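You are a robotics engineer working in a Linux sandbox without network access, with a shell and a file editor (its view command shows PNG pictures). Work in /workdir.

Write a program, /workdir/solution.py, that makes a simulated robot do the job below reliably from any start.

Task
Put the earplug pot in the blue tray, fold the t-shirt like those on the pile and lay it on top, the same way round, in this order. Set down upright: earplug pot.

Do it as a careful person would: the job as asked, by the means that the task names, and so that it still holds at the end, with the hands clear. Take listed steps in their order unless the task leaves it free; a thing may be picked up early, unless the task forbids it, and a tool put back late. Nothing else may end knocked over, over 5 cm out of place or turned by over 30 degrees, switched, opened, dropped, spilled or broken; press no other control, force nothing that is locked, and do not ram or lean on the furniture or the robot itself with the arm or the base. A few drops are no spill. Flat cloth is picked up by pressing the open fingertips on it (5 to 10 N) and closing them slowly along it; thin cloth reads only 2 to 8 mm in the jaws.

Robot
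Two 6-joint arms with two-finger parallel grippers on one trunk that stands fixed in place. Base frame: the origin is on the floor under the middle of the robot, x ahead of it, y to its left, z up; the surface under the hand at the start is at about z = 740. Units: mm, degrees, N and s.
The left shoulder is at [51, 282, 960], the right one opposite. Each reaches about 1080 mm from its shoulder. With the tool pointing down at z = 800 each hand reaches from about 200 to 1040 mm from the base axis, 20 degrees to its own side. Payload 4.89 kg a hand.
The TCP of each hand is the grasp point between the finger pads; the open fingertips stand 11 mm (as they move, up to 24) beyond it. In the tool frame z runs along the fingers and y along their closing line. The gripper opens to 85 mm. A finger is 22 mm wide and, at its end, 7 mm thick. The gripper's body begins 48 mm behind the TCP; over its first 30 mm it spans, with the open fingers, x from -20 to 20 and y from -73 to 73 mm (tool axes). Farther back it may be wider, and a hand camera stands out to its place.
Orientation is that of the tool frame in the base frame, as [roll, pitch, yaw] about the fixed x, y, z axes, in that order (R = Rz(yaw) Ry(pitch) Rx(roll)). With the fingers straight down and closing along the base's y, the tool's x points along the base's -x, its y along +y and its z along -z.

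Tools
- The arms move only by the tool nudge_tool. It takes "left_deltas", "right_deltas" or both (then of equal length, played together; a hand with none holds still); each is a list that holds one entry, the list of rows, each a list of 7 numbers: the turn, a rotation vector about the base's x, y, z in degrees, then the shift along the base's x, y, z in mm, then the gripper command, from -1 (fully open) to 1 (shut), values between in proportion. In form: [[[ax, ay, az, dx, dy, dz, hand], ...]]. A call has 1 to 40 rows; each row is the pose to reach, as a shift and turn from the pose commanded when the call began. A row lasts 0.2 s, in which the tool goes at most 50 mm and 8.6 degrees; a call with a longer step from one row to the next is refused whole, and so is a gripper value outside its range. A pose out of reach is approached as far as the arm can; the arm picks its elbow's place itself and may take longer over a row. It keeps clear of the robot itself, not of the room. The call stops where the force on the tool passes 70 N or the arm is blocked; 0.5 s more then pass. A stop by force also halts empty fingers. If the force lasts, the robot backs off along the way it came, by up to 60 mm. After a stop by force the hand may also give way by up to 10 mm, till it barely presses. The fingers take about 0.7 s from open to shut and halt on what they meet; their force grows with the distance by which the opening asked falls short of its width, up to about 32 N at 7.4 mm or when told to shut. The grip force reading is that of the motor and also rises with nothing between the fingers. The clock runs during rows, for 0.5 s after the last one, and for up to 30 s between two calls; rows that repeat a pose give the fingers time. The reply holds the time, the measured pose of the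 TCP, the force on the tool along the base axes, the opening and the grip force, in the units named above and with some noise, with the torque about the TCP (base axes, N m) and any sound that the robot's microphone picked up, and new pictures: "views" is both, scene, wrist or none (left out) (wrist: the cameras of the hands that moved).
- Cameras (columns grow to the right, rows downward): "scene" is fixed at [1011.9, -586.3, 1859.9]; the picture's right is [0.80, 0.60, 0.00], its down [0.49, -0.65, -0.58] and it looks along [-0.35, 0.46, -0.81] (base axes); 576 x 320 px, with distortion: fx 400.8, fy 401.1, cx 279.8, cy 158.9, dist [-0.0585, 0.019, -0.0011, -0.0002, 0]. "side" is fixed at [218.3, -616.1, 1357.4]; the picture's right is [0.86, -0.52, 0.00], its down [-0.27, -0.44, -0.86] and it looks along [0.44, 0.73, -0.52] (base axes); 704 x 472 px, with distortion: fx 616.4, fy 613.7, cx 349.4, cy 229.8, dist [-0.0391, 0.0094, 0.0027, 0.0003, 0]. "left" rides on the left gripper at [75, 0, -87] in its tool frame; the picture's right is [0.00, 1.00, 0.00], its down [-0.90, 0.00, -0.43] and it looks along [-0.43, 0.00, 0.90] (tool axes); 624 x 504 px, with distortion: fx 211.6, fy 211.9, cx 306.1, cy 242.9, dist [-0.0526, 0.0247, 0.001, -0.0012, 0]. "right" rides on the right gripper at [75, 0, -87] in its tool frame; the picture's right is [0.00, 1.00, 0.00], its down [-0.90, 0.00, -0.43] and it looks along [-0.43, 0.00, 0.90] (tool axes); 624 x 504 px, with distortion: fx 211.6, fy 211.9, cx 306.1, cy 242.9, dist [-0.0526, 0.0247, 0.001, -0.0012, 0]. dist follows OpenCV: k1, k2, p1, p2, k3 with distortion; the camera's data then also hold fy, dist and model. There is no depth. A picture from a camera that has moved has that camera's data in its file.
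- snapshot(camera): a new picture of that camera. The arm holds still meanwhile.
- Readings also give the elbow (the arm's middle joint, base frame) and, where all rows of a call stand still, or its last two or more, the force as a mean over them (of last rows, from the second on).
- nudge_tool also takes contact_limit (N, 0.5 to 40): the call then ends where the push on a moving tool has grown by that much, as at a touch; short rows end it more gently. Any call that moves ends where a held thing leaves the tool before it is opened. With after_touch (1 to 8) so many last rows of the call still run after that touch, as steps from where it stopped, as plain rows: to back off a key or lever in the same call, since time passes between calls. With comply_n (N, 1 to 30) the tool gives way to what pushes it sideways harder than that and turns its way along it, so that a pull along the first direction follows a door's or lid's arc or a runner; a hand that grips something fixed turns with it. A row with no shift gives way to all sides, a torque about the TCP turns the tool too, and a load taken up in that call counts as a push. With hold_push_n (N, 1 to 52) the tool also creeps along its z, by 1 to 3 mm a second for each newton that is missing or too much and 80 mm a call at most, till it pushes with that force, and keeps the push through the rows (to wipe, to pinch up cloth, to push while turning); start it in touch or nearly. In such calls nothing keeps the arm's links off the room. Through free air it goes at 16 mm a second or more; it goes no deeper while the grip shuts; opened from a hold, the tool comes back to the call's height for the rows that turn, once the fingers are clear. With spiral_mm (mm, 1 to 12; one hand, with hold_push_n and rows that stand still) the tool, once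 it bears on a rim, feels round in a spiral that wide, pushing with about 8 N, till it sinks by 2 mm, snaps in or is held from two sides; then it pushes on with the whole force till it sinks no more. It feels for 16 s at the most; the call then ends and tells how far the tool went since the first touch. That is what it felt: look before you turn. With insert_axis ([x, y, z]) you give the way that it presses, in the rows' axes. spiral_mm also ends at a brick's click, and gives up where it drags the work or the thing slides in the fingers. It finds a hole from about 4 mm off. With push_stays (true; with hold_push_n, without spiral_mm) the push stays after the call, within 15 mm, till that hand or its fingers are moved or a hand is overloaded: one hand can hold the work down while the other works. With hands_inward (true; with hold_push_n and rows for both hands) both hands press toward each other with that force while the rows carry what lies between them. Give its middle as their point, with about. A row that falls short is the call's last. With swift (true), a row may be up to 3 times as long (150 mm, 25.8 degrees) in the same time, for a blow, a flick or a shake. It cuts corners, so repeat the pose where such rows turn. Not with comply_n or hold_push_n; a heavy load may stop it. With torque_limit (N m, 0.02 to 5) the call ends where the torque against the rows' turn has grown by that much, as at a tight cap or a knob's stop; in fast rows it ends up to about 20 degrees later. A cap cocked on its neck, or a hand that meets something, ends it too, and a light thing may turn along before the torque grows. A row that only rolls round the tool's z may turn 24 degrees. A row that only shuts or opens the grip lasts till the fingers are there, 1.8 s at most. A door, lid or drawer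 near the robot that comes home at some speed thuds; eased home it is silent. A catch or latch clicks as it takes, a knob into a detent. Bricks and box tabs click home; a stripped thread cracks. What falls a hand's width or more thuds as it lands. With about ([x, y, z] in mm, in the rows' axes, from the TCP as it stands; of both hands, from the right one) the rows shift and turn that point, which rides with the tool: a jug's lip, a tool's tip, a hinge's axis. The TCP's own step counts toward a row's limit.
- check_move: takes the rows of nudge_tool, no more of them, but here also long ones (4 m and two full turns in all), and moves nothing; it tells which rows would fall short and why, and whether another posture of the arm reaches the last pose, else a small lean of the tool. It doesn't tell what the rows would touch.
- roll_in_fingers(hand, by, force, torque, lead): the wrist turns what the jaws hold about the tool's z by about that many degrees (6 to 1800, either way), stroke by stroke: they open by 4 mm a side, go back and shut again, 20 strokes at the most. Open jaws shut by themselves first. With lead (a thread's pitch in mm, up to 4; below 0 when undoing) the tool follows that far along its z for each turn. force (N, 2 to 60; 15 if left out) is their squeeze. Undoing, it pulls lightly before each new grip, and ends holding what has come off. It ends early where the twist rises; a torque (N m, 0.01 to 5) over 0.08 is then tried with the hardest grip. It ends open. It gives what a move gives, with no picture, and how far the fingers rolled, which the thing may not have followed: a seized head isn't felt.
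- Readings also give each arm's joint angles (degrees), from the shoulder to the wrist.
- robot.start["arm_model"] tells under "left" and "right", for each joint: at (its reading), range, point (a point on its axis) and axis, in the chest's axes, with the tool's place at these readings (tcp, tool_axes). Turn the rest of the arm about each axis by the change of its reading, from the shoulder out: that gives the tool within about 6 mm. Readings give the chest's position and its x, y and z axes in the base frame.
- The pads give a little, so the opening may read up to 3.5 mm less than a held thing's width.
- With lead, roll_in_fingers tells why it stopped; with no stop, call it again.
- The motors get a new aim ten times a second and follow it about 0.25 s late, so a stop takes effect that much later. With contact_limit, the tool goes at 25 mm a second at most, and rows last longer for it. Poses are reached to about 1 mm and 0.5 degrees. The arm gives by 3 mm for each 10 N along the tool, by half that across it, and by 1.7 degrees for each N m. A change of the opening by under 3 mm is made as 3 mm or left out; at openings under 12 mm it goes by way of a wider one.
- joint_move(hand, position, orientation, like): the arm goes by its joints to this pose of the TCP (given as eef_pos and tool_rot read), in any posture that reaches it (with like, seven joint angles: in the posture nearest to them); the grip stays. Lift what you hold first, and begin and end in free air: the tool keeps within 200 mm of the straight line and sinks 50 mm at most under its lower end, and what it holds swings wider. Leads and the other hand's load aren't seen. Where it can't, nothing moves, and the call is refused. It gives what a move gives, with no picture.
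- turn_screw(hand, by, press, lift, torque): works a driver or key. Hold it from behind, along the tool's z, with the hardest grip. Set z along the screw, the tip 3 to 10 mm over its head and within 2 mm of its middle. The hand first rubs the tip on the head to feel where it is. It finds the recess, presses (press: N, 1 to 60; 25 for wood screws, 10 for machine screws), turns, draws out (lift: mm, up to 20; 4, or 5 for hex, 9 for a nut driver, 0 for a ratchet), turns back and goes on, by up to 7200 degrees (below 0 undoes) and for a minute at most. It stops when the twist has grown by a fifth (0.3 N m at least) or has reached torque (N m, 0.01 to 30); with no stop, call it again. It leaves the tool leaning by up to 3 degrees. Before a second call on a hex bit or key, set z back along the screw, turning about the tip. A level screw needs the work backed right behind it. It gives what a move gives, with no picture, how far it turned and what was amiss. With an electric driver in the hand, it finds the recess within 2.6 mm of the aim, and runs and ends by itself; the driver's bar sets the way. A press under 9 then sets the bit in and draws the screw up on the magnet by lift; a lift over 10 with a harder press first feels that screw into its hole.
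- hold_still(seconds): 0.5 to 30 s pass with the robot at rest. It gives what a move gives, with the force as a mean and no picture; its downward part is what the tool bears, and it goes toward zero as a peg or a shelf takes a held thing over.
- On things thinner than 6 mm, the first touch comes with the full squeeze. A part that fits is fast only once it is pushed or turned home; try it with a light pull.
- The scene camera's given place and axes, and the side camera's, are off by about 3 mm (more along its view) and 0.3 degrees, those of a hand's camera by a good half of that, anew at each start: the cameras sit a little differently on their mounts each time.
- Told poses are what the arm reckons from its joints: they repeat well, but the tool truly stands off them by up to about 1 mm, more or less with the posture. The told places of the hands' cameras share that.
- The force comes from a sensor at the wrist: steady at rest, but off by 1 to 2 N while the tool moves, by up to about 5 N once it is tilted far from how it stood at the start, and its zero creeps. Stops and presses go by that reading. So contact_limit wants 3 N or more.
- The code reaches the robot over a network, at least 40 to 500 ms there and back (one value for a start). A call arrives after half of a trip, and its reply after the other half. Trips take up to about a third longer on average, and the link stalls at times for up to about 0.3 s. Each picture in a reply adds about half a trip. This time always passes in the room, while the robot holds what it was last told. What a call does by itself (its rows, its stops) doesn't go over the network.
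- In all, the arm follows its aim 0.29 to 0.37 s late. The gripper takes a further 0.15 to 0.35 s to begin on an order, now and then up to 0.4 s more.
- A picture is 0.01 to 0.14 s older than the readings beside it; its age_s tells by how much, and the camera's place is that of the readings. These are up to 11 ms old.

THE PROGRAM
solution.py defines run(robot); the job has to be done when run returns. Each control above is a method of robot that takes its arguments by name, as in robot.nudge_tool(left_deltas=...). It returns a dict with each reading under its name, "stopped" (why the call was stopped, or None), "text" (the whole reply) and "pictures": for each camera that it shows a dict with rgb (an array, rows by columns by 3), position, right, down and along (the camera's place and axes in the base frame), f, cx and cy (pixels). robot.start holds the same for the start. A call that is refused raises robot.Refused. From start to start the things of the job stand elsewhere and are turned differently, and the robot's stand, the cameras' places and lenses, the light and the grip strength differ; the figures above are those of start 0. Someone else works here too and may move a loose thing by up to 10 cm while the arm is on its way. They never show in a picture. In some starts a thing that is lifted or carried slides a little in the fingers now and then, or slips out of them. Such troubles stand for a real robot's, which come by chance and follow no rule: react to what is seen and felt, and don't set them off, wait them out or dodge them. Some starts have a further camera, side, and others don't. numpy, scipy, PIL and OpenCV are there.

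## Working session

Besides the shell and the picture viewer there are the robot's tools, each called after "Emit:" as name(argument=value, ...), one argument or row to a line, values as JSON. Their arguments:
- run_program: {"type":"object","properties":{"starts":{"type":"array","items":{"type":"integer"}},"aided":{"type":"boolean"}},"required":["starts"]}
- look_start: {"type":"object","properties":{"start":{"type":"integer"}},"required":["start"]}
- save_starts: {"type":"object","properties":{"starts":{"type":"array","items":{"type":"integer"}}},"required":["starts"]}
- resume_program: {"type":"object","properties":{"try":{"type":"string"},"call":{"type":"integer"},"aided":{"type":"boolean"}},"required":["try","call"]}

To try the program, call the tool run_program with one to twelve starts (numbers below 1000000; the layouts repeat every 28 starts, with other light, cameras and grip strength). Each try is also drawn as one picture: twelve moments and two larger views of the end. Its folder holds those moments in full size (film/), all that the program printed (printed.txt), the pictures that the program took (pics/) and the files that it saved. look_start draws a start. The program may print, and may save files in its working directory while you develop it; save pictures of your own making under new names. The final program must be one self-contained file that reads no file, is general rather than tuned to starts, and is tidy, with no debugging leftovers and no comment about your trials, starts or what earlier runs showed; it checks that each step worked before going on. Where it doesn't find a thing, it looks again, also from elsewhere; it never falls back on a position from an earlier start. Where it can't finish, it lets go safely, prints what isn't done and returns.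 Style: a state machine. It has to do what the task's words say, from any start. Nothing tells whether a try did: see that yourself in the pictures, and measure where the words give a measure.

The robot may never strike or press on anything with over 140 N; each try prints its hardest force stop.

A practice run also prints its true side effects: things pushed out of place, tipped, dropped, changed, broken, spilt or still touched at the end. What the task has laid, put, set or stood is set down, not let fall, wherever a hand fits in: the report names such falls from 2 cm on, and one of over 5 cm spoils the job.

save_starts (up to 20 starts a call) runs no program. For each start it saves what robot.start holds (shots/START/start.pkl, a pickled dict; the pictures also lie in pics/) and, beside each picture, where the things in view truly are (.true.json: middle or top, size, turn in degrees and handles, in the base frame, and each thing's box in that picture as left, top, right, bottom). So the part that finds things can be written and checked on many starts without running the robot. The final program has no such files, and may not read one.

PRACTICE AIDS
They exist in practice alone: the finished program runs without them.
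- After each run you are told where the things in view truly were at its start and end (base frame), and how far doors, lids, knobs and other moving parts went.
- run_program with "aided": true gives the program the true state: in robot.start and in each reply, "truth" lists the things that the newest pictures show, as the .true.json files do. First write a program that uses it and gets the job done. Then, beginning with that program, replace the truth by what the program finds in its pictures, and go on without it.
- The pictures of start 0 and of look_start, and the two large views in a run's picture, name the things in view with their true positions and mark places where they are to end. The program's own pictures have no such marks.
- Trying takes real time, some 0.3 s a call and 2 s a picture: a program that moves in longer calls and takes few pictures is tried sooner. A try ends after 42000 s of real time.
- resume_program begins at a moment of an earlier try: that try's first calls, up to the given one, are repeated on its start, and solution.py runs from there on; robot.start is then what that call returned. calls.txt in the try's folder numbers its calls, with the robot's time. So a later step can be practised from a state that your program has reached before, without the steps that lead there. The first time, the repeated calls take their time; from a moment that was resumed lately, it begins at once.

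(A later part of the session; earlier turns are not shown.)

```bash
cd /workdir/dev; cat sim.py fake.py top.py geo.py; for s in 13 0 1 4 10; do python3 sim.py $s > /tmp/simout_$s.txt 2>&1; tail -2 /tmp/simout_$s.txt; grep -o ' s[0-9]*' log.txt | tr -d ' s' | sort -n | sed -n '1p;$p' | tr '\n' ' '; echo; done
```

```text
"""Crude picture-making stand-in: draws flat polygons for the things, so the whole program can be dry-run."""
import sys,json,glob,numpy as np,cv2,fake,time
from scipy.spatial.transform import Rotation as R
m=fake.load()
import geo
i=int(sys.argv[1]); T={}
for f in glob.glob(f'/workdir/shots/{i}/pics/*.true.json'):
    for t in json.load(open(f))['things']:
        if t['name']!='folded t-shirt' or t['centre'][2]>785: T[t['name']]=t
ref=m.FlatShirt(max(m.cloth_outlines(geo.loadpic('/workdir/runs/003_start13/pics/001_left.png'),742.5),key=m.area)).shape
c=np.array(T['small t-shirt']['own_corners'])[:,:2]; fr0=m.Frame((c[0]+c[1])/2,m.bearing(c[1]-c[0])-90)
pilepic=geo.load(0)['pictures']['right']; pile0=m.Frame((497,-256),6)
W=dict(pot=np.array(T['earplug pot']['centre'][:2]),shirt=fr0.world(ref),z=742.5)
def poly(im,p,xy,z,col):
    xy=m.resample(np.asarray(xy,float),4); P=np.c_[xy,np.full(len(xy),z)]
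    d=(P-p['position'])@m.camera_axes(p).T; ok=(d[:,2]>20)&(np.hypot(d[:,0],d[:,1])<2.2*d[:,2])
    if ok.sum()>2: cv2.fillPoly(im,[np.round(m.to_pixels(p,P[ok])*8).astype(np.int32)],col,cv2.LINE_AA,3)
def draw(p):
    im=np.zeros_like(p['rgb']); im[:]=(80,140,105)
    tr=m.Frame(T['tray']['top'],T['tray']['yaw']); pl=m.Frame(T['folded t-shirt']['centre'],T['folded t-shirt']['yaw']+90)
    if W['z']<790: poly(im,p,W['shirt'],W['z'],(230,115,55))
    for z in range(740,776,5): poly(im,p,m.square(tr,108,108),z,(40,70,140))
    poly(im,p,m.square(pl,229,203),796,(225,110,50)); poly(im,p,m.square(pl,30,100),802,(250,230,220))
    a=np.radians(np.arange(-90,91,10)); poly(im,p,pl.world(np.c_[105-62*np.cos(a),62*np.sin(a)]),802,(180,85,35))
    circ=W['pot']+17*np.array([m.heading(a) for a in range(0,360,15)])
    dz=4 if np.linalg.norm(W['pot']-tr.origin)<40 else 0
    for z in range(740,790,4): poly(im,p,circ,z+dz,(50,110,40))
    poly(im,p,circ,790+dz,(240,240,235))
    if W['z']>790: poly(im,p,W['shirt'],W['z'],(230,115,55))
    return im
def pics(s):
    out={}
    for c,p in s.start['pictures'].items():
        p=dict(p)
        if c in m.HANDS:
            r=R.from_euler('xyz',s.st[c+'_tool_rot'],degrees=True)
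            p.update(position=np.array(s.st[c+'_eef_pos'])+r.apply([75,0,-87]),right=r.apply([0,1,0]),down=r.apply([-.903,0,-.4297]),along=r.apply([-.4297,0,.903]))
        p['rgb']=draw(p); out[c]=p
    return out
rob=fake.Fake(i,pics)
J=m.Job
def hook(name,fn):
    old=getattr(J,name)
    def new(self,*a,**k):
        r=old(self,*a,**k); fn(self,*a); return r
    new.__name__=name; setattr(J,name,new)
def side(j,s,*a):
    W['uv']=np.c_[W.get('uv',ref)[:,0],(np.minimum if s>0 else np.maximum)(W.get('uv',ref)[:,1],s*106)]; W['shirt']=j.shirt.frame.world(W['uv'])
hook('fold_side',side)
hook('take_pot',lambda j:W.update(pot=np.array([2000.,0])))
old_nudge=rob.nudge_tool
def nudge(**k):
    r=old_nudge(**k)
    if k.get('contact_limit') and W['pot'][0]>1500: W['pot']=np.array(rob.st['right_eef_pos'][:2])
    return r
rob.nudge_tool=nudge
for n in ('fold_half','turn_round'): hook(n,lambda j:W.update(shirt=m.square(j.pack,243,212),z=752))
hook('lay',lambda j:W.update(shirt=m.square(j.pack,243,212),z=815))
t0=time.process_time(); m.run(rob); print('calls',rob.n,'time',round(rob.st['time']),'cpu',round(time.process_time()-t0,1))
"""Kinematic stand-in for the robot, to catch coding errors and row limits before a slow try."""
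import sys,importlib.util,numpy as np,pickle
from scipy.spatial.transform import Rotation as R
class Fake:
    class Refused(Exception): pass
    def __init__(s,i,pics=None):
        s.start=pickle.load(open(f'/workdir/shots/{i}/start.pkl','rb')); s.st=dict(s.start); s.pics=pics; s.n=0
    def reply(s): 
        d=dict(s.st); d['text']=''; d['stopped']=None
        if s.pics: d['pictures']=s.pics(s)
        return d
    def nudge_tool(s,views=None,**k):
        n=None; s.n+=1
        for h in ('left','right'):
            if h+'_deltas' not in k: continue
            rows=np.array(k[h+'_deltas'][0]); assert 1<=len(rows)<=40 and rows.shape[1]==7; assert n in (None,len(rows)); n=len(rows)
            f=3 if k.get('swift') else 1
            prev=np.zeros(7)
            for r in rows:
                assert np.linalg.norm(r[3:6]-prev[3:6])<=50*f,('step',r,prev)
                assert np.degrees((R.from_rotvec(r[:3],degrees=True)*R.from_rotvec(prev[:3],degrees=True).inv()).magnitude())<=8.6*f,'turn'
                prev=r
            s.st[h+'_eef_pos']=list(np.round(np.array(s.st[h+'_eef_pos'])+r[3:6],1))
            s.st[h+'_tool_rot']=list((R.from_rotvec(r[:3],degrees=True)*R.from_euler('xyz',s.st[h+'_tool_rot'],degrees=True)).as_euler('xyz',degrees=True))
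            s.st[h+'_grip_width']=round(max(3.5,(1-r[6])*42.5),1); s.st[h+'_grasp_force']=21 if r[6]>.95 else 0
        s.st['time']+=n*.2+.8
        return s.reply()
    def snapshot(s,camera): s.st['time']+=.3; return s.reply()
    def hold_still(s,seconds): s.st['time']+=seconds; return s.reply()
    def check_move(s,**k): return s.reply()
def load(path='/workdir/solution.py'):
    sp=importlib.util.spec_from_file_location('sol',path); m=importlib.util.module_from_spec(sp); sp.loader.exec_module(m); return m
if __name__=='__main__':
    load().run(Fake(int(sys.argv[1])))
# usage: top.py out.png ncols  run:pic[:z] ...   (rectified view round the biggest cloth patch right under the camera)
import sys
from geo import *
import vis
def top(run,pic,z=748,half=(290,200),res=1.0,at=None):
    p=loadpic(f'/workdir/runs/{run}/pics/{pic}.png')
    if at is None:
        o=vis.nearest_outline(p,z,p['position'][:2]+[50,0]); c=(o.max(0)+o.min(0))/2
    else: c=np.array(at)
    c=np.round(c)
    im=grid(ortho(p,z,c[0]-half[0],c[0]+half[0],c[1]-half[1],c[1]+half[1],res),c[0]+half[0],c[1]+half[1],res)
    cv2.putText(im,f'{run} {pic}',(30,im.shape[0]-6),0,.45,(255,255,255),1)
    return im
if __name__=='__main__':
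    ims=[]
    for a in sys.argv[3:]:
        a=a.split(':'); ims.append(top(a[0],a[1],*map(float,a[2:3])))
    save(sys.argv[1],tile(ims,int(sys.argv[2])))
import pickle,sys,numpy as np,cv2,json
def load(i): return pickle.load(open(f'/workdir/shots/{i}/start.pkl','rb'))
def loadpic(path):
    p=json.load(open(path.replace('.png','.json')))
    p={k:(np.array(v) if isinstance(v,list) else v) for k,v in p.items()}
    p['rgb']=cv2.imread(path)[...,::-1].copy(); return p
def project(p,P):
    P=np.asarray(P,float); d=P-p['position']
    z=d@p['along']; z=np.where(z<1,np.nan,z)
    x=d@p['right']/z; y=d@p['down']/z
    k=p.get('dist',np.zeros(5)); r2=x*x+y*y
    s=1+k[0]*r2+k[1]*r2*r2+k[4]*r2**3
    xd=x*s+2*k[2]*x*y+k[3]*(r2+2*x*x); yd=y*s+k[2]*(r2+2*y*y)+2*k[3]*x*y
    return np.stack([p['f']*xd+p['cx'],p.get('fy',p['f'])*yd+p['cy']],-1)
def ortho(p,z,x0,x1,y0,y1,res=1.0,interp=cv2.INTER_CUBIC):
    # rows: x from x1 (top) to x0 ; cols: y from y1 (left) to y0
    xs=np.arange(x1,x0,-res); ys=np.arange(y1,y0,-res)
    X,Y=np.meshgrid(xs,ys,indexing='ij')
    uv=np.nan_to_num(project(p,np.stack([X,Y,np.full_like(X,z)],-1)),nan=-10).astype(np.float32)
    return cv2.remap(p['rgb'],uv[...,0],uv[...,1],interp)
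def grid(im,x1,y1,res,step=50):
    im=im.copy(); h,w=im.shape[:2]
    for x in range(int(x1//step*step),int(x1-h*res),-step):
        r=int(round((x1-x)/res)); ov=im.copy(); cv2.line(ov,(0,r),(w,r),(255,255,255),1); im=cv2.addWeighted(ov,.25,im,.75,0); cv2.putText(im,str(x),(0,r-2),0,.35,(255,255,0),1)
    for y in range(int(y1//step*step),int(y1-w*res),-step):
        c=int(round((y1-y)/res)); ov=im.copy(); cv2.line(ov,(c,0),(c,h),(255,255,255),1); im=cv2.addWeighted(ov,.25,im,.75,0); cv2.putText(im,str(y),(c+1,10),0,.35,(255,255,0),1)
    return im
def save(f,im): cv2.imwrite(f,im[...,::-1])
def tile(ims,n):
    h=max(i.shape[0] for i in ims); w=max(i.shape[1] for i in ims); r=(len(ims)+n-1)//n
    M=np.zeros((r*h,n*w,3),np.uint8)
    for k,im in enumerate(ims):
        if im.ndim==2: im=np.dstack([im]*3)
        M[k//n*h:k//n*h+im.shape[0],k%n*w:k%n*w+im.shape[1]]=im
    return M
  c /= stddev[None, :]
calls 36 time 112 cpu 0.9
 791 
  c /= stddev[None, :]
calls 36 time 111 cpu 0.9
 809 
calls 37 time 113 cpu 0.9
 791 
calls 37 time 112 cpu 0.9
 790 
  c /= stddev[None, :]
calls 36 time 114 cpu 0.9
 816 
```

Emit:
run_program(
  starts=[13,0,1,8,4,10],
  aided=true,
)

```text
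start 13: the program crashed; ended at 5 s after 2 calls; force stops 0; side effects: none; picture: runs/006_start13/film.png
truly, at the start (base frame, mm): earplug pot middle [827.0, -234.0, 766.0], turned 160.0 degrees; tray top [824.0, -369.0, 744.0], turned -78.0 degrees; small t-shirt middle [689.0, 161.0, 742.0], its own corners (two of the hem, then the upper outer ends) [[430.0, -23.0, 742.0], [428.0, 342.0, 742.0], [814.0, 436.0, 743.0], [817.0, -113.0, 742.0]], the middle of its top edge [913.0, 162.0, 742.0], 100% lying open; folded t-shirt middle [589.0, -362.0, 792.0], turned -92.0 degrees; folded t-shirt middle [593.0, -358.0, 771.0], turned -91.0 degrees; folded t-shirt middle [587.0, -366.0, 750.0], turned -93.0 degrees; blue tray middle [824.0, -369.0, 757.0], turned -78.0 degrees
truly, at the end (base frame, mm): earplug pot middle [882.0, -260.0, 766.0], turned 165.0 degrees; tray top [824.0, -369.0, 744.0], turned -78.0 degrees; small t-shirt middle [689.0, 161.0, 742.0], its own corners (two of the hem, then the upper outer ends) [[430.0, -23.0, 742.0], [428.0, 342.0, 742.0], [814.0, 436.0, 743.0], [817.0, -113.0, 742.0]], the middle of its top edge [913.0, 162.0, 742.0], 100% lying open; blue tray middle [824.0, -369.0, 757.0], turned -78.0 degrees; folded t-shirt middle [589.0, -362.0, 792.0], turned -92.0 degrees; folded t-shirt middle [593.0, -358.0, 771.0], turned -91.0 degrees; folded t-shirt middle [587.0, -366.0, 750.0], turned -93.0 degrees; pen pot middle [1150.0, -200.0, 789.0], turned -90.0 degrees; carton middle [1100.0, -450.0, 810.0], turned -94.0 degrees
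Traceback (most recent call last):
  File "solution.py", line 798, in run
    state = state()
  File "solution.py", line 550, in take_pot
    seen = min(lids, key=lambda lid: np.linalg.norm(lid - self.pot))
ValueError: min() iterable argument is empty

start 0: the program crashed; ended at 5 s after 2 calls; force stops 0; side effects: none; picture: runs/006_start0/film.png
truly, at the start (base frame, mm): earplug pot middle [800.0, -77.0, 766.0], turned -107.0 degrees; tray top [749.0, -209.0, 744.0], turned -67.0 degrees; small t-shirt middle [587.0, 254.0, 742.0], its own corners (two of the hem, then the upper outer ends) [[340.0, 55.0, 742.0], [316.0, 419.0, 742.0], [695.0, 537.0, 743.0], [732.0, -11.0, 743.0]], the middle of its top edge [810.0, 270.0, 742.0], 100% lying open; folded t-shirt middle [497.0, -256.0, 792.0], turned -84.0 degrees; folded t-shirt middle [504.0, -244.0, 771.0], turned -83.0 degrees; folded t-shirt middle [499.0, -253.0, 750.0], turned -85.0 degrees; blue tray middle [749.0, -209.0, 757.0], turned -67.0 degrees
truly, at the end (base frame, mm): earplug pot middle [800.0, -77.0, 766.0], turned -107.0 degrees; tray top [749.0, -209.0, 744.0], turned -67.0 degrees; small t-shirt middle [587.0, 254.0, 742.0], its own corners (two of the hem, then the upper outer ends) [[340.0, 55.0, 742.0], [316.0, 419.0, 742.0], [695.0, 537.0, 743.0], [732.0, -11.0, 743.0]], the middle of its top edge [810.0, 270.0, 742.0], 100% lying open; blue tray middle [749.0, -209.0, 757.0], turned -67.0 degrees; pen pot middle [1050.0, -100.0, 789.0], turned -90.0 degrees; carton middle [1000.0, -350.0, 810.0], turned -94.0 degrees; folded t-shirt middle [497.0, -256.0, 792.0], turned -84.0 degrees; folded t-shirt middle [504.0, -244.0, 771.0], turned -83.0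 degrees; folded t-shirt middle [499.0, -253.0, 750.0], turned -85.0 degrees
Traceback (most recent call last):
  File "solution.py", line 798, in run
    state = state()
  File "solution.py", line 550, in take_pot
    seen = min(lids, key=lambda lid: np.linalg.norm(lid - self.pot))
ValueError: min() iterable argument is empty

start 1: the program ran to its end; ended at 141 s after 40 calls; force stops 1, the hardest at 70 N; side effects: none; picture: runs/006_start1/film.png
truly, at the start (base frame, mm): earplug pot middle [820.0, -6.0, 766.0], turned -150.0 degrees; tray top [698.0, -205.0, 744.0], turned -90.0 degrees; small t-shirt middle [680.0, 362.0, 742.0], its own corners (two of the hem, then the upper outer ends) [[417.0, 185.0, 742.0], [424.0, 549.0, 742.0], [813.0, 633.0, 743.0], [801.0, 85.0, 742.0]], the middle of its top edge [904.0, 357.0, 742.0], 100% lying open; blue tray middle [698.0, -205.0, 757.0], turned -90.0 degrees; folded t-shirt middle [482.0, -114.0, 792.0], turned -91.0 degrees; folded t-shirt middle [487.0, -108.0, 771.0], turned -90.0 degrees; folded t-shirt middle [480.0, -117.0, 750.0], turned -92.0 degrees; carton middle [1000.0, -250.0, 810.0], turned -94.0 degrees
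truly, at the end (base frame, mm): earplug pot middle [702.0, -204.0, 770.0], turned -149.0 degrees; tray top [698.0, -205.0, 744.0], turned -90.0 degrees; small t-shirt middle [455.0, -113.0, 814.0], its own corners (two of the hem, then the upper outer ends) [[559.0, -36.0, 812.0], [542.0, -157.0, 804.0], [488.0, -116.0, 807.0], [495.0, -136.0, 815.0]], the middle of its top edge [579.0, -111.0, 793.0], 29% lying open; folded t-shirt middle [452.0, -116.0, 792.0], turned -91.0 degrees; folded t-shirt middle [458.0, -110.0, 771.0], turned -90.0 degrees; folded t-shirt middle [451.0, -119.0, 750.0], turned -93.0 degrees; blue tray middle [698.0, -205.0, 757.0], turned -90.0 degrees

start 8: the program crashed; ended at 5 s after 2 calls; force stops 0; side effects: none; picture: runs/006_start8/film.png
truly, at the start (base frame, mm): earplug pot middle [739.0, 54.0, 766.0], turned 106.0 degrees; tray top [910.0, -103.0, 744.0], turned -87.0 degrees; small t-shirt middle [759.0, 300.0, 742.0], its own corners (two of the hem, then the upper outer ends) [[499.0, 117.0, 742.0], [499.0, 482.0, 743.0], [886.0, 574.0, 743.0], [886.0, 25.0, 743.0]], the middle of its top edge [983.0, 300.0, 742.0], 100% lying open; folded t-shirt middle [645.0, -171.0, 792.0], turned -102.0 degrees; folded t-shirt middle [650.0, -176.0, 771.0], turned -101.0 degrees; folded t-shirt middle [644.0, -179.0, 750.0], turned -104.0 degrees
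truly, at the end (base frame, mm): earplug pot middle [739.0, 54.0, 766.0], turned 106.0 degrees; tray top [910.0, -103.0, 744.0], turned -87.0 degrees; small t-shirt middle [759.0, 300.0, 742.0], its own corners (two of the hem, then the upper outer ends) [[499.0, 117.0, 742.0], [499.0, 482.0, 743.0], [886.0, 574.0, 743.0], [886.0, 25.0, 743.0]], the middle of its top edge [983.0, 300.0, 742.0], 100% lying open; folded t-shirt middle [650.0, -176.0, 771.0], turned -101.0 degrees; folded t-shirt middle [645.0, -171.0, 792.0], turned -102.0 degrees; blue tray middle [910.0, -103.0, 757.0], turned -87.0 degrees; folded t-shirt middle [644.0, -179.0, 750.0], turned -104.0 degrees
Traceback (most recent call last):
  File "solution.py", line 798, in run
    state = state()
  File "solution.py", line 550, in take_pot
    seen = min(lids, key=lambda lid: np.linalg.norm(lid - self.pot))
ValueError: min() iterable argument is empty

start 4: the program ran to its end; ended at 116 s after 37 calls; force stops 0; side effects: none; picture: runs/006_start4/film.png
truly, at the start (base frame, mm): earplug pot middle [803.0, -99.0, 766.0], turned 36.0 degrees; tray top [819.0, -235.0, 744.0], turned -86.0 degrees; small t-shirt middle [669.0, 282.0, 742.0], its own corners (two of the hem, then the upper outer ends) [[400.0, 114.0, 742.0], [419.0, 478.0, 742.0], [810.0, 550.0, 743.0], [781.0, 2.0, 743.0]], the middle of its top edge [893.0, 271.0, 742.0], 100% lying open; folded t-shirt middle [547.0, -110.0, 792.0], turned -93.0 degrees; folded t-shirt middle [551.0, -106.0, 771.0], turned -92.0 degrees; folded t-shirt middle [545.0, -114.0, 750.0], turned -94.0 degrees; blue tray middle [819.0, -235.0, 757.0], turned -86.0 degrees
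truly, at the end (base frame, mm): earplug pot middle [819.0, -235.0, 770.0], turned 56.0 degrees; tray top [819.0, -235.0, 744.0], turned -86.0 degrees; small t-shirt middle [668.0, 254.0, 753.0], its own corners (two of the hem, then the upper outer ends) [[788.0, 196.0, 746.0], [779.0, 326.0, 756.0], [713.0, 224.0, 755.0], [705.0, 274.0, 746.0]], the middle of its top edge [799.0, 263.0, 742.0], 30% lying open; folded t-shirt middle [547.0, -110.0, 792.0], turned -93.0 degrees; folded t-shirt middle [551.0, -106.0, 771.0], turned -92.0 degrees; folded t-shirt middle [545.0, -114.0, 750.0], turned -94.0 degrees; blue tray middle [819.0, -235.0, 757.0], turned -86.0 degrees

start 10: the program crashed; ended at 7 s after 2 calls; force stops 0; side effects: none; picture: runs/006_start10/film.png
truly, at the start (base frame, mm): earplug pot middle [686.0, -187.0, 766.0], turned -9.0 degrees; tray top [916.0, -151.0, 744.0], turned 82.0 degrees; small t-shirt middle [685.0, 170.0, 742.0], its own corners (two of the hem, then the upper outer ends) [[437.0, -28.0, 742.0], [414.0, 336.0, 742.0], [794.0, 452.0, 743.0], [829.0, -96.0, 743.0]], the middle of its top edge [909.0, 184.0, 742.0], 100% lying open; folded t-shirt middle [585.0, -369.0, 792.0], turned -104.0 degrees; folded t-shirt middle [590.0, -372.0, 771.0], turned -103.0 degrees; folded t-shirt middle [583.0, -375.0, 750.0], turned -106.0 degrees; blue tray middle [916.0, -151.0, 757.0], turned 82.0 degrees
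truly, at the end (base frame, mm): earplug pot middle [686.0, -187.0, 766.0], turned -9.0 degrees; tray top [916.0, -151.0, 744.0], turned 82.0 degrees; small t-shirt middle [685.0, 170.0, 742.0], its own corners (two of the hem, then the upper outer ends) [[437.0, -28.0, 742.0], [414.0, 336.0, 742.0], [794.0, 452.0, 743.0], [829.0, -96.0, 743.0]], the middle of its top edge [909.0, 184.0, 742.0], 100% lying open; folded t-shirt middle [585.0, -369.0, 792.0], turned -104.0 degrees; folded t-shirt middle [590.0, -372.0, 771.0], turned -103.0 degrees; folded t-shirt middle [583.0, -375.0, 750.0], turned -106.0 degrees; blue tray middle [916.0, -151.0, 757.0], turned 82.0 degrees; pen pot middle [1100.0, -200.0, 789.0], turned -90.0 degrees
Traceback (most recent call last):
  File "solution.py", line 798, in run
    state = state()
  File "solution.py", line 550, in take_pot
    seen = min(lids, key=lambda lid: np.linalg.norm(lid - self.pot))
ValueError: min() iterable argument is empty
```

```bash
cd /workdir; for s in 13 0 8 10 1 4; do echo "=== $s"; cat runs/006_start$s/log.txt | cut -c1-330; done
```

```text
=== 13
variant {}
== survey
  t=1.7 (7) survey: l [687,159,1149] d[0,0,0] s668 F[1.1,0.6,-0.5] w85.2 g0.0 | r [627,-363,1050] d[0,0,0] s521 F[0.2,-0.5,-0.1] w85.2 g0.0 
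pile [581.7, -364.1] -0.76 234.3 206.0 798.0 0.62 [0.13, 0.01, 0.02, 0.04]
== take_pot
  t=4.5 (16) over pot: r [826,-233,821] d[0,0,-1] s678 F[0.1,-0.2,0.2] w66.0 g0.0 
=== 0
variant {twist_from: -90, half_wipe: 20}
== survey
  t=1.5 (6) survey: l [589,252,1149] d[0,0,0] s564 F[0.4,-0.2,0.1] w85.0 g0.0 | r [541,-255,1049] d[0,0,0] s467 F[0.1,-0.2,0.3] w85.0 g0.0 
pile [494.9, -256.2] 7.7 231.9 204.2 798.0 0.76 [0.17, 0.0, 0.01, 0.06]
== take_pot
  t=4.6 (15) over pot: r [797,-78,822] d[0,0,0] s702 F[-0.2,-0.1,0.5] w66.5 g0.1 
=== 8
variant {twist_push: 3, spread: 80, lay_wipe: 0}
== survey
  t=1.9 (8) survey: l [757,303,1149] d[0,0,0] s692 F[-0.5,0.5,0.9] w85.2 g0.0 | r [681,-173,1049] d[0,0,0] s610 F[-0.2,-0.7,0.0] w85.2 g0.0 
pile [643.2, -174.7] -11.4 239.7 211.0 786.0 0.95 [0.14, 0.01, 0.01, 0.04]
== take_pot
  t=5.1 (18) over pot: r [735,56,822] d[0,0,0] s675 F[0.4,0.3,0.4] w65.6 g0.1 
=== 10
variant {bulge: 1.60}
== survey
  t=2.8 (10) survey: l [688,174,1148] d[0,0,0] s665 F[-0.5,0.6,-0.5] w85.1 g0.0 | r [615,-364,1048] d[0,1,-1] s510 F[0.4,0.2,-0.5] w85.1 g0.0 
pile [584.3, -367.8] -13.5 238.4 209.8 790.0 0.56 [0.18, 0.01, 0.01, 0.04]
== take_pot
  t=7.0 (22) over pot: r [689,-189,822] d[1,-1,0] s515 F[0.6,-0.2,-0.3] w65.9 g0.1 
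=== 1
variant {twist_from: -130, twist_push: 8, lay_inset: 40, bulge: 1.20}
== survey
  t=2.0 (8) survey: l [676,371,1149] d[0,-1,0] s616 F[0.1,0.3,-0.5] w85.3 g0.1 | r [559,-112,1049] d[0,0,0] s536 F[-0.2,-0.3,0.5] w85.3 g0.2 
pile [476.4, -112.7] -0.27 247.5 217.9 774.0 0.58 [0.13, 0.01, 0.01, 0.03]
== take_pot
  t=6.0 (18) over pot: r [819,-5,822] d[0,0,0] s756 F[-0.2,0.1,0.3] w65.1 g0.1 
lid [814.4, -3.7] [819.7, -4.9] ({centre: (820.0, -6.0, 766.0), tilt: 0})
  t=7.3 (23) aim: r [815,-3,805] d[1,0,0] s751 F[0.0,-0.2,0.5] w65.1 g0.0 
  t=10.4 (33) round pot: r [815,-4,757] d[0,0,0] s752 F[-0.3,-0.4,0.8] w65.1 g0.0 
  t=13.3 (42) grip: r [814,-4,757] d[-1,0,0] s752 F[-0.4,-0.1,0.4] w33.2 g16.6 
== place_pot
  t=16.3 (56) over tray: r [697,-208,806] d[0,0,0] s558 F[0.0,0.1,0.3] w33.2 g15.7 
tray [679.4, -203.4] ({top: (698.0, -205.0, 744.0)}) ({centre: (702.0, -209.0, 815.0), tilt: 0})
  t=17.8 (63) over tray: r [679,-203,806] d[0,0,0] s542 F[0.3,0.1,0.4] w33.2 g16.3 
tray None ({top: (698.0, -205.0, 744.0)}) ({centre: (684.0, -204.0, 815.0), tilt: 0})
  t=19.4 (72) over tray: r [694,-203,807] d[0,0,1] s557 F[-0.3,0.3,-0.1] w33.2 g16.2 
tray [681.9, -205.9] ({top: (698.0, -205.0, 744.0)}) ({centre: (699.0, -204.0, 815.0), tilt: 0})
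  t=21.0 (79) over tray: r [682,-206,805] d[0,0,-1] s544 F[0.2,-0.2,0.0] w33.2 g16.1 
tray None ({top: (698.0, -205.0, 744.0)}) ({centre: (687.0, -206.0, 814.0), tilt: 0})
  t=22.8 (86) aim: r [697,-203,800] d[0,1,0] s559 F[-0.1,-0.1,0.3] w33.2 g16.9 
  t=25.8 (97) set: r [697,-204,761] d[0,0,6] s561 F[0.1,-0.2,1.5] w33.2 g16.4 stopped in row 10 (right hand): the force on the tool changed by as much as was asked; the
  t=29.2 (106) let go: r [696,-204,831] d[0,0,0] s559 F[-0.3,-0.1,-0.1] w45.9 g0.1 
after () ({centre: (702.0, -204.0, 770.0), tilt: 0})
== look_shirt
  t=32.0 (117) look shirt: l [676,372,1149] d[0,0,0] s616 F[-0.3,-0.3,0.2] w85.3 g0.1 | r [522,-113,1050] d[1,0,1] s507 F[0.2,-0.4,0.0] w85.3 g0.1 
shirt [420.1, 368.7] -1.24 180.6 494.0 {1: ([375.4, 276.7], [278.4, 217.6]), -1: ([375.8, -276.1], [279.2, -218.1])} 0.73 ({centre: (680.0, 362.0, 742.0), top_z: 747.0, own_corners: ((417.0, 185.0, 742.0), (424.0, 549.0, 742.0), (813.0, 633.0, 743.0), (801.0, 85.0, 742.0)), neck: (904.0, 357.0, 742.0)})
== fold_right
pull (170.0, 2.0, 762.9, 265.8, 31.9)
  t=35.9 (129) above: l [761,113,745] d[0,0,0] s655 F[0.0,-0.2,0.5] w34.3 g0.0 | r [436,197,745] d[0,0,0] s612 F[0.0,0.1,0.6] w34.0 g0.0 
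  t=39.6 (220) pinch: l [770,125,742] d[1,-1,-3] s658 F[-2.1,-1.0,7.3] w3.5 g28.0 | r [436,212,742] d[0,0,-3] s626 F[0.6,-1.9,6.8] w3.5 g27.7 
  t=42.9 (395) pull: l [768,-32,746] d[-1,1,-3] s732 F[0.2,0.5,0.3] w3.5 g27.9 | r [432,41,747] d[0,0,-2] s480 F[-0.2,0.0,0.4] w3.5 g27.4 
  t=46.8 (614) fold: l [766,205,760] d[0,0,0] s607 F[0.9,-0.6,0.6] w3.5 g27.9 | r [432,127,758] d[1,0,0] s627 F[-0.8,-1.4,2.3] w3.5 g27.9 
  t=50.0 (720) release: l [765,204,805] d[0,0,0] s605 F[1.1,-0.5,-0.2] w26.5 g0.1 | r [431,127,803] d[0,0,1] s628 F[-0.8,-1.0,2.5] w26.5 g0.0 
== fold_left
  t=53.0 (740) look: l [675,201,1150] d[0,0,1] s646 F[-0.1,-0.1,0.1] w84.8 g0.2 | r [521,-113,1049] d[0,0,0] s507 F[-0.4,0.2,0.0] w84.8 g0.0 
after right 0.73 [411.7, 204.1] -0.05 [-118.5, -107.3] ({centre: (670.0, 230.0, 744.0), top_z: 777.0, own_corners: ((413.0, 140.0, 756.0), (412.0, 384.0, 742.0), (798.0, 477.0, 742.0), (793.0, 235.0, 755.0)), neck: (895.0, 202.0, 742.0)})
  t=57.3 (751) above: l [758,453,744] d[0,0,-1] s588 F[0.1,-0.3,0.1] w34.0 g0.0 | r [433,376,745] d[1,0,0] s770 F[-0.1,0.1,0.1] w34.3 g0.0 
  t=60.9 (820) pinch: l [767,440,742] d[0,1,-2] s596 F[-0.7,1.2,6.7] w3.5 g7.1 | r [432,361,742] d[0,0,-3] s756 F[-0.2,1.4,6.0] w3.5 g28.1 
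  t=65.0 (1016) fold: l [767,201,764] d[0,-1,-4] s658 F[-1.3,0.0,0.3] w3.2 g5.3 | r [431,275,755] d[-1,0,-3] s620 F[1.0,0.7,-1.9] w3.5 g28.0 
  t=68.3 (1111) release: l [766,201,809] d[-1,1,-1] s658 F[-1.2,-0.4,0.1] w25.9 g0.0 | r [431,275,800] d[0,0,-1] s614 F[0.4,0.3,-1.9] w26.5 g0.0 
== fold_half
  t=71.5 (1149) look: l [677,203,1150] d[0,-1,1] s646 F[0.3,-0.2,0.1] w85.3 g0.1 | r [522,-112,1049] d[0,0,0] s507 F[-0.4,-0.3,0.2] w85.3 g0.1 
strip [652.8, 207.4] 0.43 483.5 219.2 {left: -242.5, right: -242.4} 247.3 ({centre: (668.0, 206.0, 746.0), top_z: 781.0, own_corners: ((411.0, 145.0, 756.0), (413.0, 261.0, 756.0), (765.0, 206.0, 780.0), (792.0, 240.0, 749.0)), neck: (892.0, 207.0, 742.0)})
  t=75.8 (1170) above: l [418,292,747] d[0,1,0] s249 F[0.1,-0.2,0.4] w35.9 g0.0 | r [420,120,748] d[0,0,1] s530 F[-0.2,-0.4,0.3] w36.5 g0.1 
  t=79.4 (1268) pinch: l [435,292,743] d[0,-1,-4] s264 F[-2.0,-0.4,6.3] w6.8 g9.6 | r [436,121,743] d[0,0,-4] s538 F[-1.7,0.4,5.0] w5.9 g5.5 
pull 65
  t=81.7 (1337) pull: l [368,291,754] d[0,1,-2] s197 F[0.4,-0.6,0.5] w6.8 g9.4 | r [369,119,753] d[0,-1,-3] s502 F[0.4,0.3,0.2] w5.7 g4.6 
  t=86.7 (1470) half: l [798,294,768] d[0,0,0] s666 F[-0.4,-0.4,0.8] w6.8 g9.2 | r [799,123,768] d[0,0,0] s792 F[0.4,0.5,-1.4] w5.7 g4.5 
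  t=90.0 (1571) release: l [797,295,813] d[0,1,0] s668 F[0.0,0.5,0.1] w27.5 g0.1 | r [799,123,813] d[0,0,0] s792 F[0.6,0.3,-1.5] w27.5 g0.1 
== turn_round
  t=93.6 (1588) pack: l [768,208,1010] d[0,0,1] s663 F[0.3,0.1,-0.1] w85.3 g0.0 | r [521,-113,1049] d[-1,-1,0] s507 F[0.0,-0.3,-0.2] w84.8 g0.1 
pack [714.9, 209.0] 1.22 238.6 221.3 0.98 ({centre: (707.0, 209.0, 752.0), top_z: 777.0, own_corners: ((831.0, 150.0, 746.0), (829.0, 263.0, 747.0), (723.0, 209.0, 769.0), (733.0, 244.0, 747.0)), neck: (832.0, 213.0, 742.0)})
turn place (90.0, [624.9, 209.0], 201.8, 774.7)
  t=98.7 (1615) over pack: l [715,208,749] d[0,-1,0] s577 F[0.0,0.1,0.7] w85.3 g0.0 
  t=105.5 (1845) twist: l [625,208,733] d[0,0,-16] s490 F[0.1,-0.1,7.5] w86.7 g2.4 
== lay
  t=108.9 (1896) turned: l [680,209,1006] d[0,0,-3] s582 F[-0.2,0.0,-0.1] w85.3 g0.1 | r [522,-112,1049] d[0,1,0] s507 F[-0.1,-0.4,0.0] w84.8 g0.2 
turned [620.1, 210.3] 172.5 241.5 214.3 0.97 ({centre: (630.0, 207.0, 751.0), top_z: 777.0, own_corners: ((515.0, 281.0, 746.0), (504.0, 173.0, 747.0), (615.0, 208.0, 764.0), (600.0, 175.0, 746.0)), neck: (505.0, 220.0, 742.0)})
pile [481.0, -113.5] 0.01 265.0 233.7 746.0 0.35 [0.17, 0.0, 0.01, 0.0]
  t=113.4 (1922) above: l [731,266,752] d[-1,0,0] s598 F[0.2,0.3,1.2] w52.4 g0.0 | r [715,127,752] d[0,0,0] s734 F[0.5,0.0,-0.9] w52.1 g0.0 
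  t=117.6 (2145) pinch: l [707,269,747] d[0,0,-5] s574 F[1.3,-0.3,5.3] w7.6 g26.4 | r [691,132,748] d[-1,2,-4] s717 F[2.6,0.5,6.0] w7.6 g25.6 
  t=120.9 (2330) lift: l [596,284,967] d[-1,0,-3] s495 F[0.1,0.0,-0.1] w7.3 g27.2 | r [579,144,966] d[-1,-1,-4] s661 F[0.6,0.5,-1.5] w7.6 g25.8 
  t=126.6 (2694) carry: l [626,-44,984] d[0,0,0] s647 F[0.1,0.1,0.0] w7.3 g26.5 | r [626,-183,983] d[0,0,0] s533 F[-0.2,0.5,-0.3] w7.6 g26.1 
  t=131.6 (3067) lay: l [386,-45,806] d[8,-1,36] s419 F[-5.0,2.2,14.0] w8.4 g24.8 | r [391,-183,806] d[13,1,36] s238 F[-7.4,2.1,14.7] w8.1 g24.7 stopped in row 17 (right hand): the force on the tool passed its limit at 70 N (the readin
  t=137.0 (3302) release: l [363,-45,846] d[2,-1,-6] s402 F[0.3,-0.7,-0.6] w35.6 g0.1 | r [368,-183,846] d[1,-1,-4] s209 F[-1.0,-1.0,0.4] w35.9 g0.1 
== check
  t=140.4 (3318) check: l [677,204,1110] d[0,0,1] s625 F[-0.9,-0.1,0.2] w85.3 g0.1 | r [526,-113,1049] d[0,1,0] s510 F[-0.6,0.0,-0.1] w85.3 g0.1 
final ({centre: (455.0, -113.0, 814.0), top_z: 836.0, own_corners: ((559.0, -36.0, 812.0), (542.0, -157.0, 804.0), (488.0, -116.0, 807.0), (495.0, -136.0, 815.0)), neck: (579.0, -111.0, 793.0)})
=== 4
variant {twist_push: 10, hem_tilt: 0, half_roll: 0, lay_inset: 26}
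== survey
  t=1.6 (7) survey: l [671,284,1149] d[-1,0,0] s623 F[0.1,0.0,-0.5] w85.1 g0.0 | r [589,-111,1049] d[0,0,0] s559 F[0.6,-0.3,-1.0] w85.1 g0.1 
pile [542.7, -111.3] -1.89 233.7 206.0 796.0 0.99 [0.18, 0.0, 0.01, 0.07]
== take_pot
  t=4.2 (15) over pot: r [802,-99,822] d[0,0,0] s698 F[-0.1,-0.4,-0.1] w66.4 g0.1 
lid [801.8, -97.5] [802.1, -99.4] ({centre: (803.0, -99.0, 766.0), tilt: 0})
  t=5.2 (18) aim: r [802,-97,805] d[0,0,0] s698 F[-0.4,-0.1,0.5] w66.4 g0.2 
  t=8.0 (25) round pot: r [802,-98,757] d[0,0,0] s699 F[-0.5,-0.1,0.6] w66.4 g0.0 
  t=9.9 (32) grip: r [802,-98,757] d[0,0,0] s699 F[-0.1,0.3,0.4] w32.8 g19.8 
== place_pot
  t=12.1 (41) over tray: r [824,-235,806] d[-1,0,0] s675 F[0.5,1.1,0.1] w32.8 g19.2 
tray [816.9, -234.6] ({top: (819.0, -235.0, 744.0)}) ({centre: (825.0, -235.0, 815.0), tilt: 1})
  t=13.4 (47) aim: r [817,-235,800] d[0,0,0] s668 F[0.1,-0.3,0.1] w32.8 g19.4 
  t=16.2 (56) set: r [817,-234,761] d[0,0,6] s669 F[-0.3,-0.1,1.1] w32.8 g19.7 stopped in row 10 (right hand): the force on the tool changed by as much as was asked; the
  t=19.3 (66) let go: r [817,-234,831] d[0,0,0] s669 F[0.5,-0.1,0.8] w45.5 g0.0 
after () ({centre: (819.0, -235.0, 770.0), tilt: 0})
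== look_shirt
  t=22.0 (76) look shirt: l [671,284,1148] d[0,0,0] s623 F[0.1,0.1,0.1] w85.1 g0.0 | r [588,-111,1049] d[0,0,0] s558 F[1.3,-0.3,0.1] w85.1 g0.0 
shirt [406.3, 297.0] 356.8 181.3 495.6 {1: ([378.7, 279.0], [280.6, 221.6]), -1: ([376.3, -278.5], [282.1, -219.2])} 1.06 ({centre: (669.0, 282.0, 742.0), top_z: 749.0, own_corners: ((400.0, 114.0, 742.0), (419.0, 478.0, 742.0), (810.0, 550.0, 743.0), (781.0, 2.0, 743.0)), neck: (893.0, 271.0, 742.0)})
== fold_right
pull (70.0, 8.0, 770.3, 218.0, 44.8)
  t=25.3 (88) above: l [740,28,746] d[0,0,1] s675 F[-0.2,-0.1,0.1] w34.0 g0.0 | r [416,123,745] d[0,-1,0] s539 F[0.2,-0.3,0.0] w34.0 g0.1 
  t=28.6 (169) pinch: l [749,39,742] d[0,-1,-3] s677 F[-1.3,-1.8,7.2] w2.9 g7.3 | r [417,139,743] d[0,0,-2] s550 F[-0.4,-1.7,5.5] w2.9 g5.7 
  t=30.5 (220) pull: l [753,17,745] d[0,0,-4] s692 F[-0.1,0.4,-0.6] w2.9 g6.3 | r [411,69,747] d[0,0,-2] s488 F[-0.1,0.2,-0.3] w2.3 g5.8 
  t=34.1 (323) fold: l [732,258,761] d[-1,0,1] s560 F[-0.8,0.3,-0.3] w2.9 g6.9 | r [403,155,758] d[0,0,0] s635 F[1.0,-0.8,-0.3] w2.3 g5.8 
  t=36.8 (375) release: l [732,258,805] d[0,0,-1] s556 F[-0.7,0.2,-1.2] w25.6 g0.1 | r [403,155,803] d[0,0,0] s634 F[0.6,-1.3,-0.8] w26.5 g0.0 
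== fold_left
  t=39.5 (392) look: l [641,240,1149] d[0,0,0] s608 F[-0.1,0.1,-0.7] w85.1 g0.0 | r [588,-111,1049] d[0,0,0] s558 F[-0.1,-0.3,-0.2] w85.1 g0.1 
after right 0.83 [381.2, 232.6] 362.7 [-126.7, -102.8] ({centre: (642.0, 272.0, 745.0), top_z: 777.0, own_corners: ((391.0, 159.0, 751.0), (376.0, 412.0, 742.0), (758.0, 526.0, 742.0), (772.0, 270.0, 750.0)), neck: (869.0, 256.0, 742.0)})
  t=43.5 (413) above: l [718,499,745] d[0,-1,0] s551 F[-0.1,0.2,0.2] w34.4 g0.1 | r [392,406,745] d[-1,1,0] s782 F[-0.4,0.4,0.2] w34.4 g0.1 
  t=46.8 (508) pinch: l [727,487,742] d[1,0,-3] s558 F[-0.5,1.6,5.2] w3.6 g7.4 | r [393,391,743] d[0,0,-2] s769 F[-1.0,1.1,4.5] w3.2 g17.3 
  t=50.5 (607) fold: l [738,244,764] d[-1,-1,-4] s619 F[0.9,0.1,-1.0] w3.2 g6.2 | r [398,304,755] d[0,0,-3] s630 F[-0.9,0.3,0.9] w2.9 g16.4 
  t=53.2 (668) release: l [737,245,809] d[0,0,0] s617 F[0.8,-0.1,-1.5] w26.5 g0.0 | r [398,304,800] d[0,0,0] s625 F[-0.9,0.6,1.2] w25.9 g0.0 
== fold_half
  t=56.4 (685) look: l [646,242,1149] d[0,0,0] s611 F[0.3,-0.3,-0.8] w84.8 g0.1 | r [588,-111,1049] d[0,0,0] s558 F[-0.5,-0.2,0.5] w85.1 g0.1 
strip [623.7, 247.3] 364.4 484.9 219.9 {left: -241.4, right: -246.4} 249.7 ({centre: (640.0, 248.0, 747.0), top_z: 784.0, own_corners: ((389.0, 165.0, 751.0), (384.0, 295.0, 757.0), (776.0, 229.0, 767.0), (770.0, 273.0, 747.0)), neck: (866.0, 261.0, 742.0)})
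  t=60.1 (700) above: l [385,315,748] d[0,0,1] s220 F[0.0,0.6,0.2] w36.4 g0.1 | r [393,144,746] d[0,0,-1] s543 F[0.0,-0.5,-0.1] w36.0 g0.0 
  t=63.5 (780) pinch: l [402,316,744] d[1,0,-4] s235 F[-1.4,-0.6,5.2] w4.0 g9.9 | r [409,145,745] d[0,0,-1] s553 F[-2.7,-0.5,7.8] w3.2 g7.3 
pull 80
  t=65.3 (820) pull: l [319,310,754] d[0,0,-2] s180 F[0.7,0.4,-0.5] w3.6 g9.3 | r [328,138,754] d[0,0,-2] s506 F[0.0,0.5,-0.5] w3.2 g6.7 
  t=70.1 (929) half: l [750,343,767] d[0,0,-1] s581 F[-0.3,0.3,0.0] w3.6 g9.5 | r [762,171,768] d[0,0,0] s787 F[-1.1,-0.5,0.4] w3.2 g7.4 
  t=72.8 (1012) release: l [749,343,813] d[0,0,0] s582 F[-0.1,-0.1,-0.9] w27.5 g0.1 | r [762,171,813] d[0,0,0] s787 F[-0.5,-0.3,0.5] w28.1 g0.1 
== turn_round
  t=76.2 (1035) pack: l [727,251,1008] d[1,0,0] s613 F[-0.2,0.1,-0.6] w84.8 g0.1 | r [589,-112,1048] d[1,0,-1] s558 F[-0.4,-0.4,-0.9] w85.1 g0.1 
pack [674.9, 254.0] 367.7 248.3 225.7 0.96 ({centre: (668.0, 254.0, 753.0), top_z: 779.0, own_corners: ((788.0, 196.0, 746.0), (779.0, 326.0, 756.0), (713.0, 224.0, 755.0), (705.0, 274.0, 746.0)), neck: (799.0, 263.0, 742.0)})
turn place (70.7, [624.9, 204.0], 202.8, 771.7)
  t=81.5 (1049) over pack: l [682,255,842] d[7,1,93] s525 F[-0.1,-0.1,-0.2] w84.8 g0.0  left hand out of reach, approached as far as the arm can: row 22 (row 22: joint 6 at its end (1 is at the shoulder); short by 12.0 mm and 10.0 degrees)
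  t=83.5 (1056) twist: l [681,256,821] d[50,51,-21] s498 F[0.1,0.0,0.1] w84.8 g0.0  left hand out of reach, approached as far as the arm can: row 6 (row 6: joint 6 at its end (1 is at the shoulder); short by 2.0 mm and 6.0 degrees)
== lay
  t=89.0 (1074) turned: l [680,203,1009] d[0,-1,0] s584 F[-0.2,0.2,-0.7] w84.8 g0.2 | r [588,-111,1049] d[0,0,0] s558 F[0.3,-0.7,0.7] w85.1 g0.0 
turned [675.0, 255.8] 187.2 245.8 226.2 0.96 ({centre: (668.0, 254.0, 753.0), top_z: 779.0, own_corners: ((788.0, 196.0, 746.0), (779.0, 326.0, 756.0), (713.0, 224.0, 755.0), (705.0, 274.0, 746.0)), neck: (799.0, 263.0, 742.0)})
pile [543.3, -111.9] -1.89 234.8 207.4 794.0 0.77 [0.17, 0.0, 0.01, 0.08]
  t=92.6 (1086) above: l [771,329,848] d[-7,-10,96] s632 F[-0.4,0.1,0.1] w41.6 g0.1 | r [769,160,862] d[-29,-40,110] s855 F[-0.3,-0.2,0.1] w41.9 g0.0  right hand out of reach, approached as far as the arm can: row 12 (row 12: joint 3 at its end (1 is at the shoulder); short by 23.0 mm and 5.0 degrees)
  t=96.0 (1098) pinch: l [751,326,825] d[-3,-1,-23] s610 F[0.5,0.1,-0.2] w0.0 g30.1 | r [749,163,837] d[-2,4,-25] s790 F[-0.3,0.0,0.2] w0.0 g30.9 
  t=99.2 (1119) lift: l [649,323,988] d[-1,0,0] s543 F[0.4,0.1,-0.4] w0.0 g30.1 | r [670,184,988] d[0,0,0] s768 F[-0.1,-0.3,-0.8] w0.0 g31.6 
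  t=104.5 (1138) carry: l [675,-46,1050] d[0,0,0] s708 F[0.1,0.5,-0.2] w0.0 g30.7 | r [670,-186,1050] d[0,1,0] s597 F[0.0,-0.4,0.6] w0.0 g31.3 
  t=109.1 (1155) lay: l [441,-39,818] d[0,0,0] s442 F[-1.0,0.3,-1.1] w0.0 g29.8 | r [436,-179,818] d[0,0,0] s278 F[0.1,-0.1,1.0] w0.0 g31.4 
  t=112.4 (1163) release: l [416,-38,863] d[0,0,0] s427 F[-1.1,0.2,-1.3] w36.0 g0.0 | r [411,-178,863] d[0,0,0] s255 F[-0.4,0.0,0.7] w36.0 g0.0 
== check
  t=115.7 (1174) check: l [646,242,1109] d[0,0,0] s589 F[-0.2,0.1,-0.7] w84.8 g0.1 | r [588,-112,1049] d[0,0,0] s558 F[-0.5,-0.3,-0.2] w84.8 g0.0 
final ({centre: (668.0, 254.0, 753.0), top_z: 779.0, own_corners: ((788.0, 196.0, 746.0), (779.0, 326.0, 756.0), (713.0, 224.0, 755.0), (705.0, 274.0, 746.0)), neck: (799.0, 263.0, 742.0)})
```

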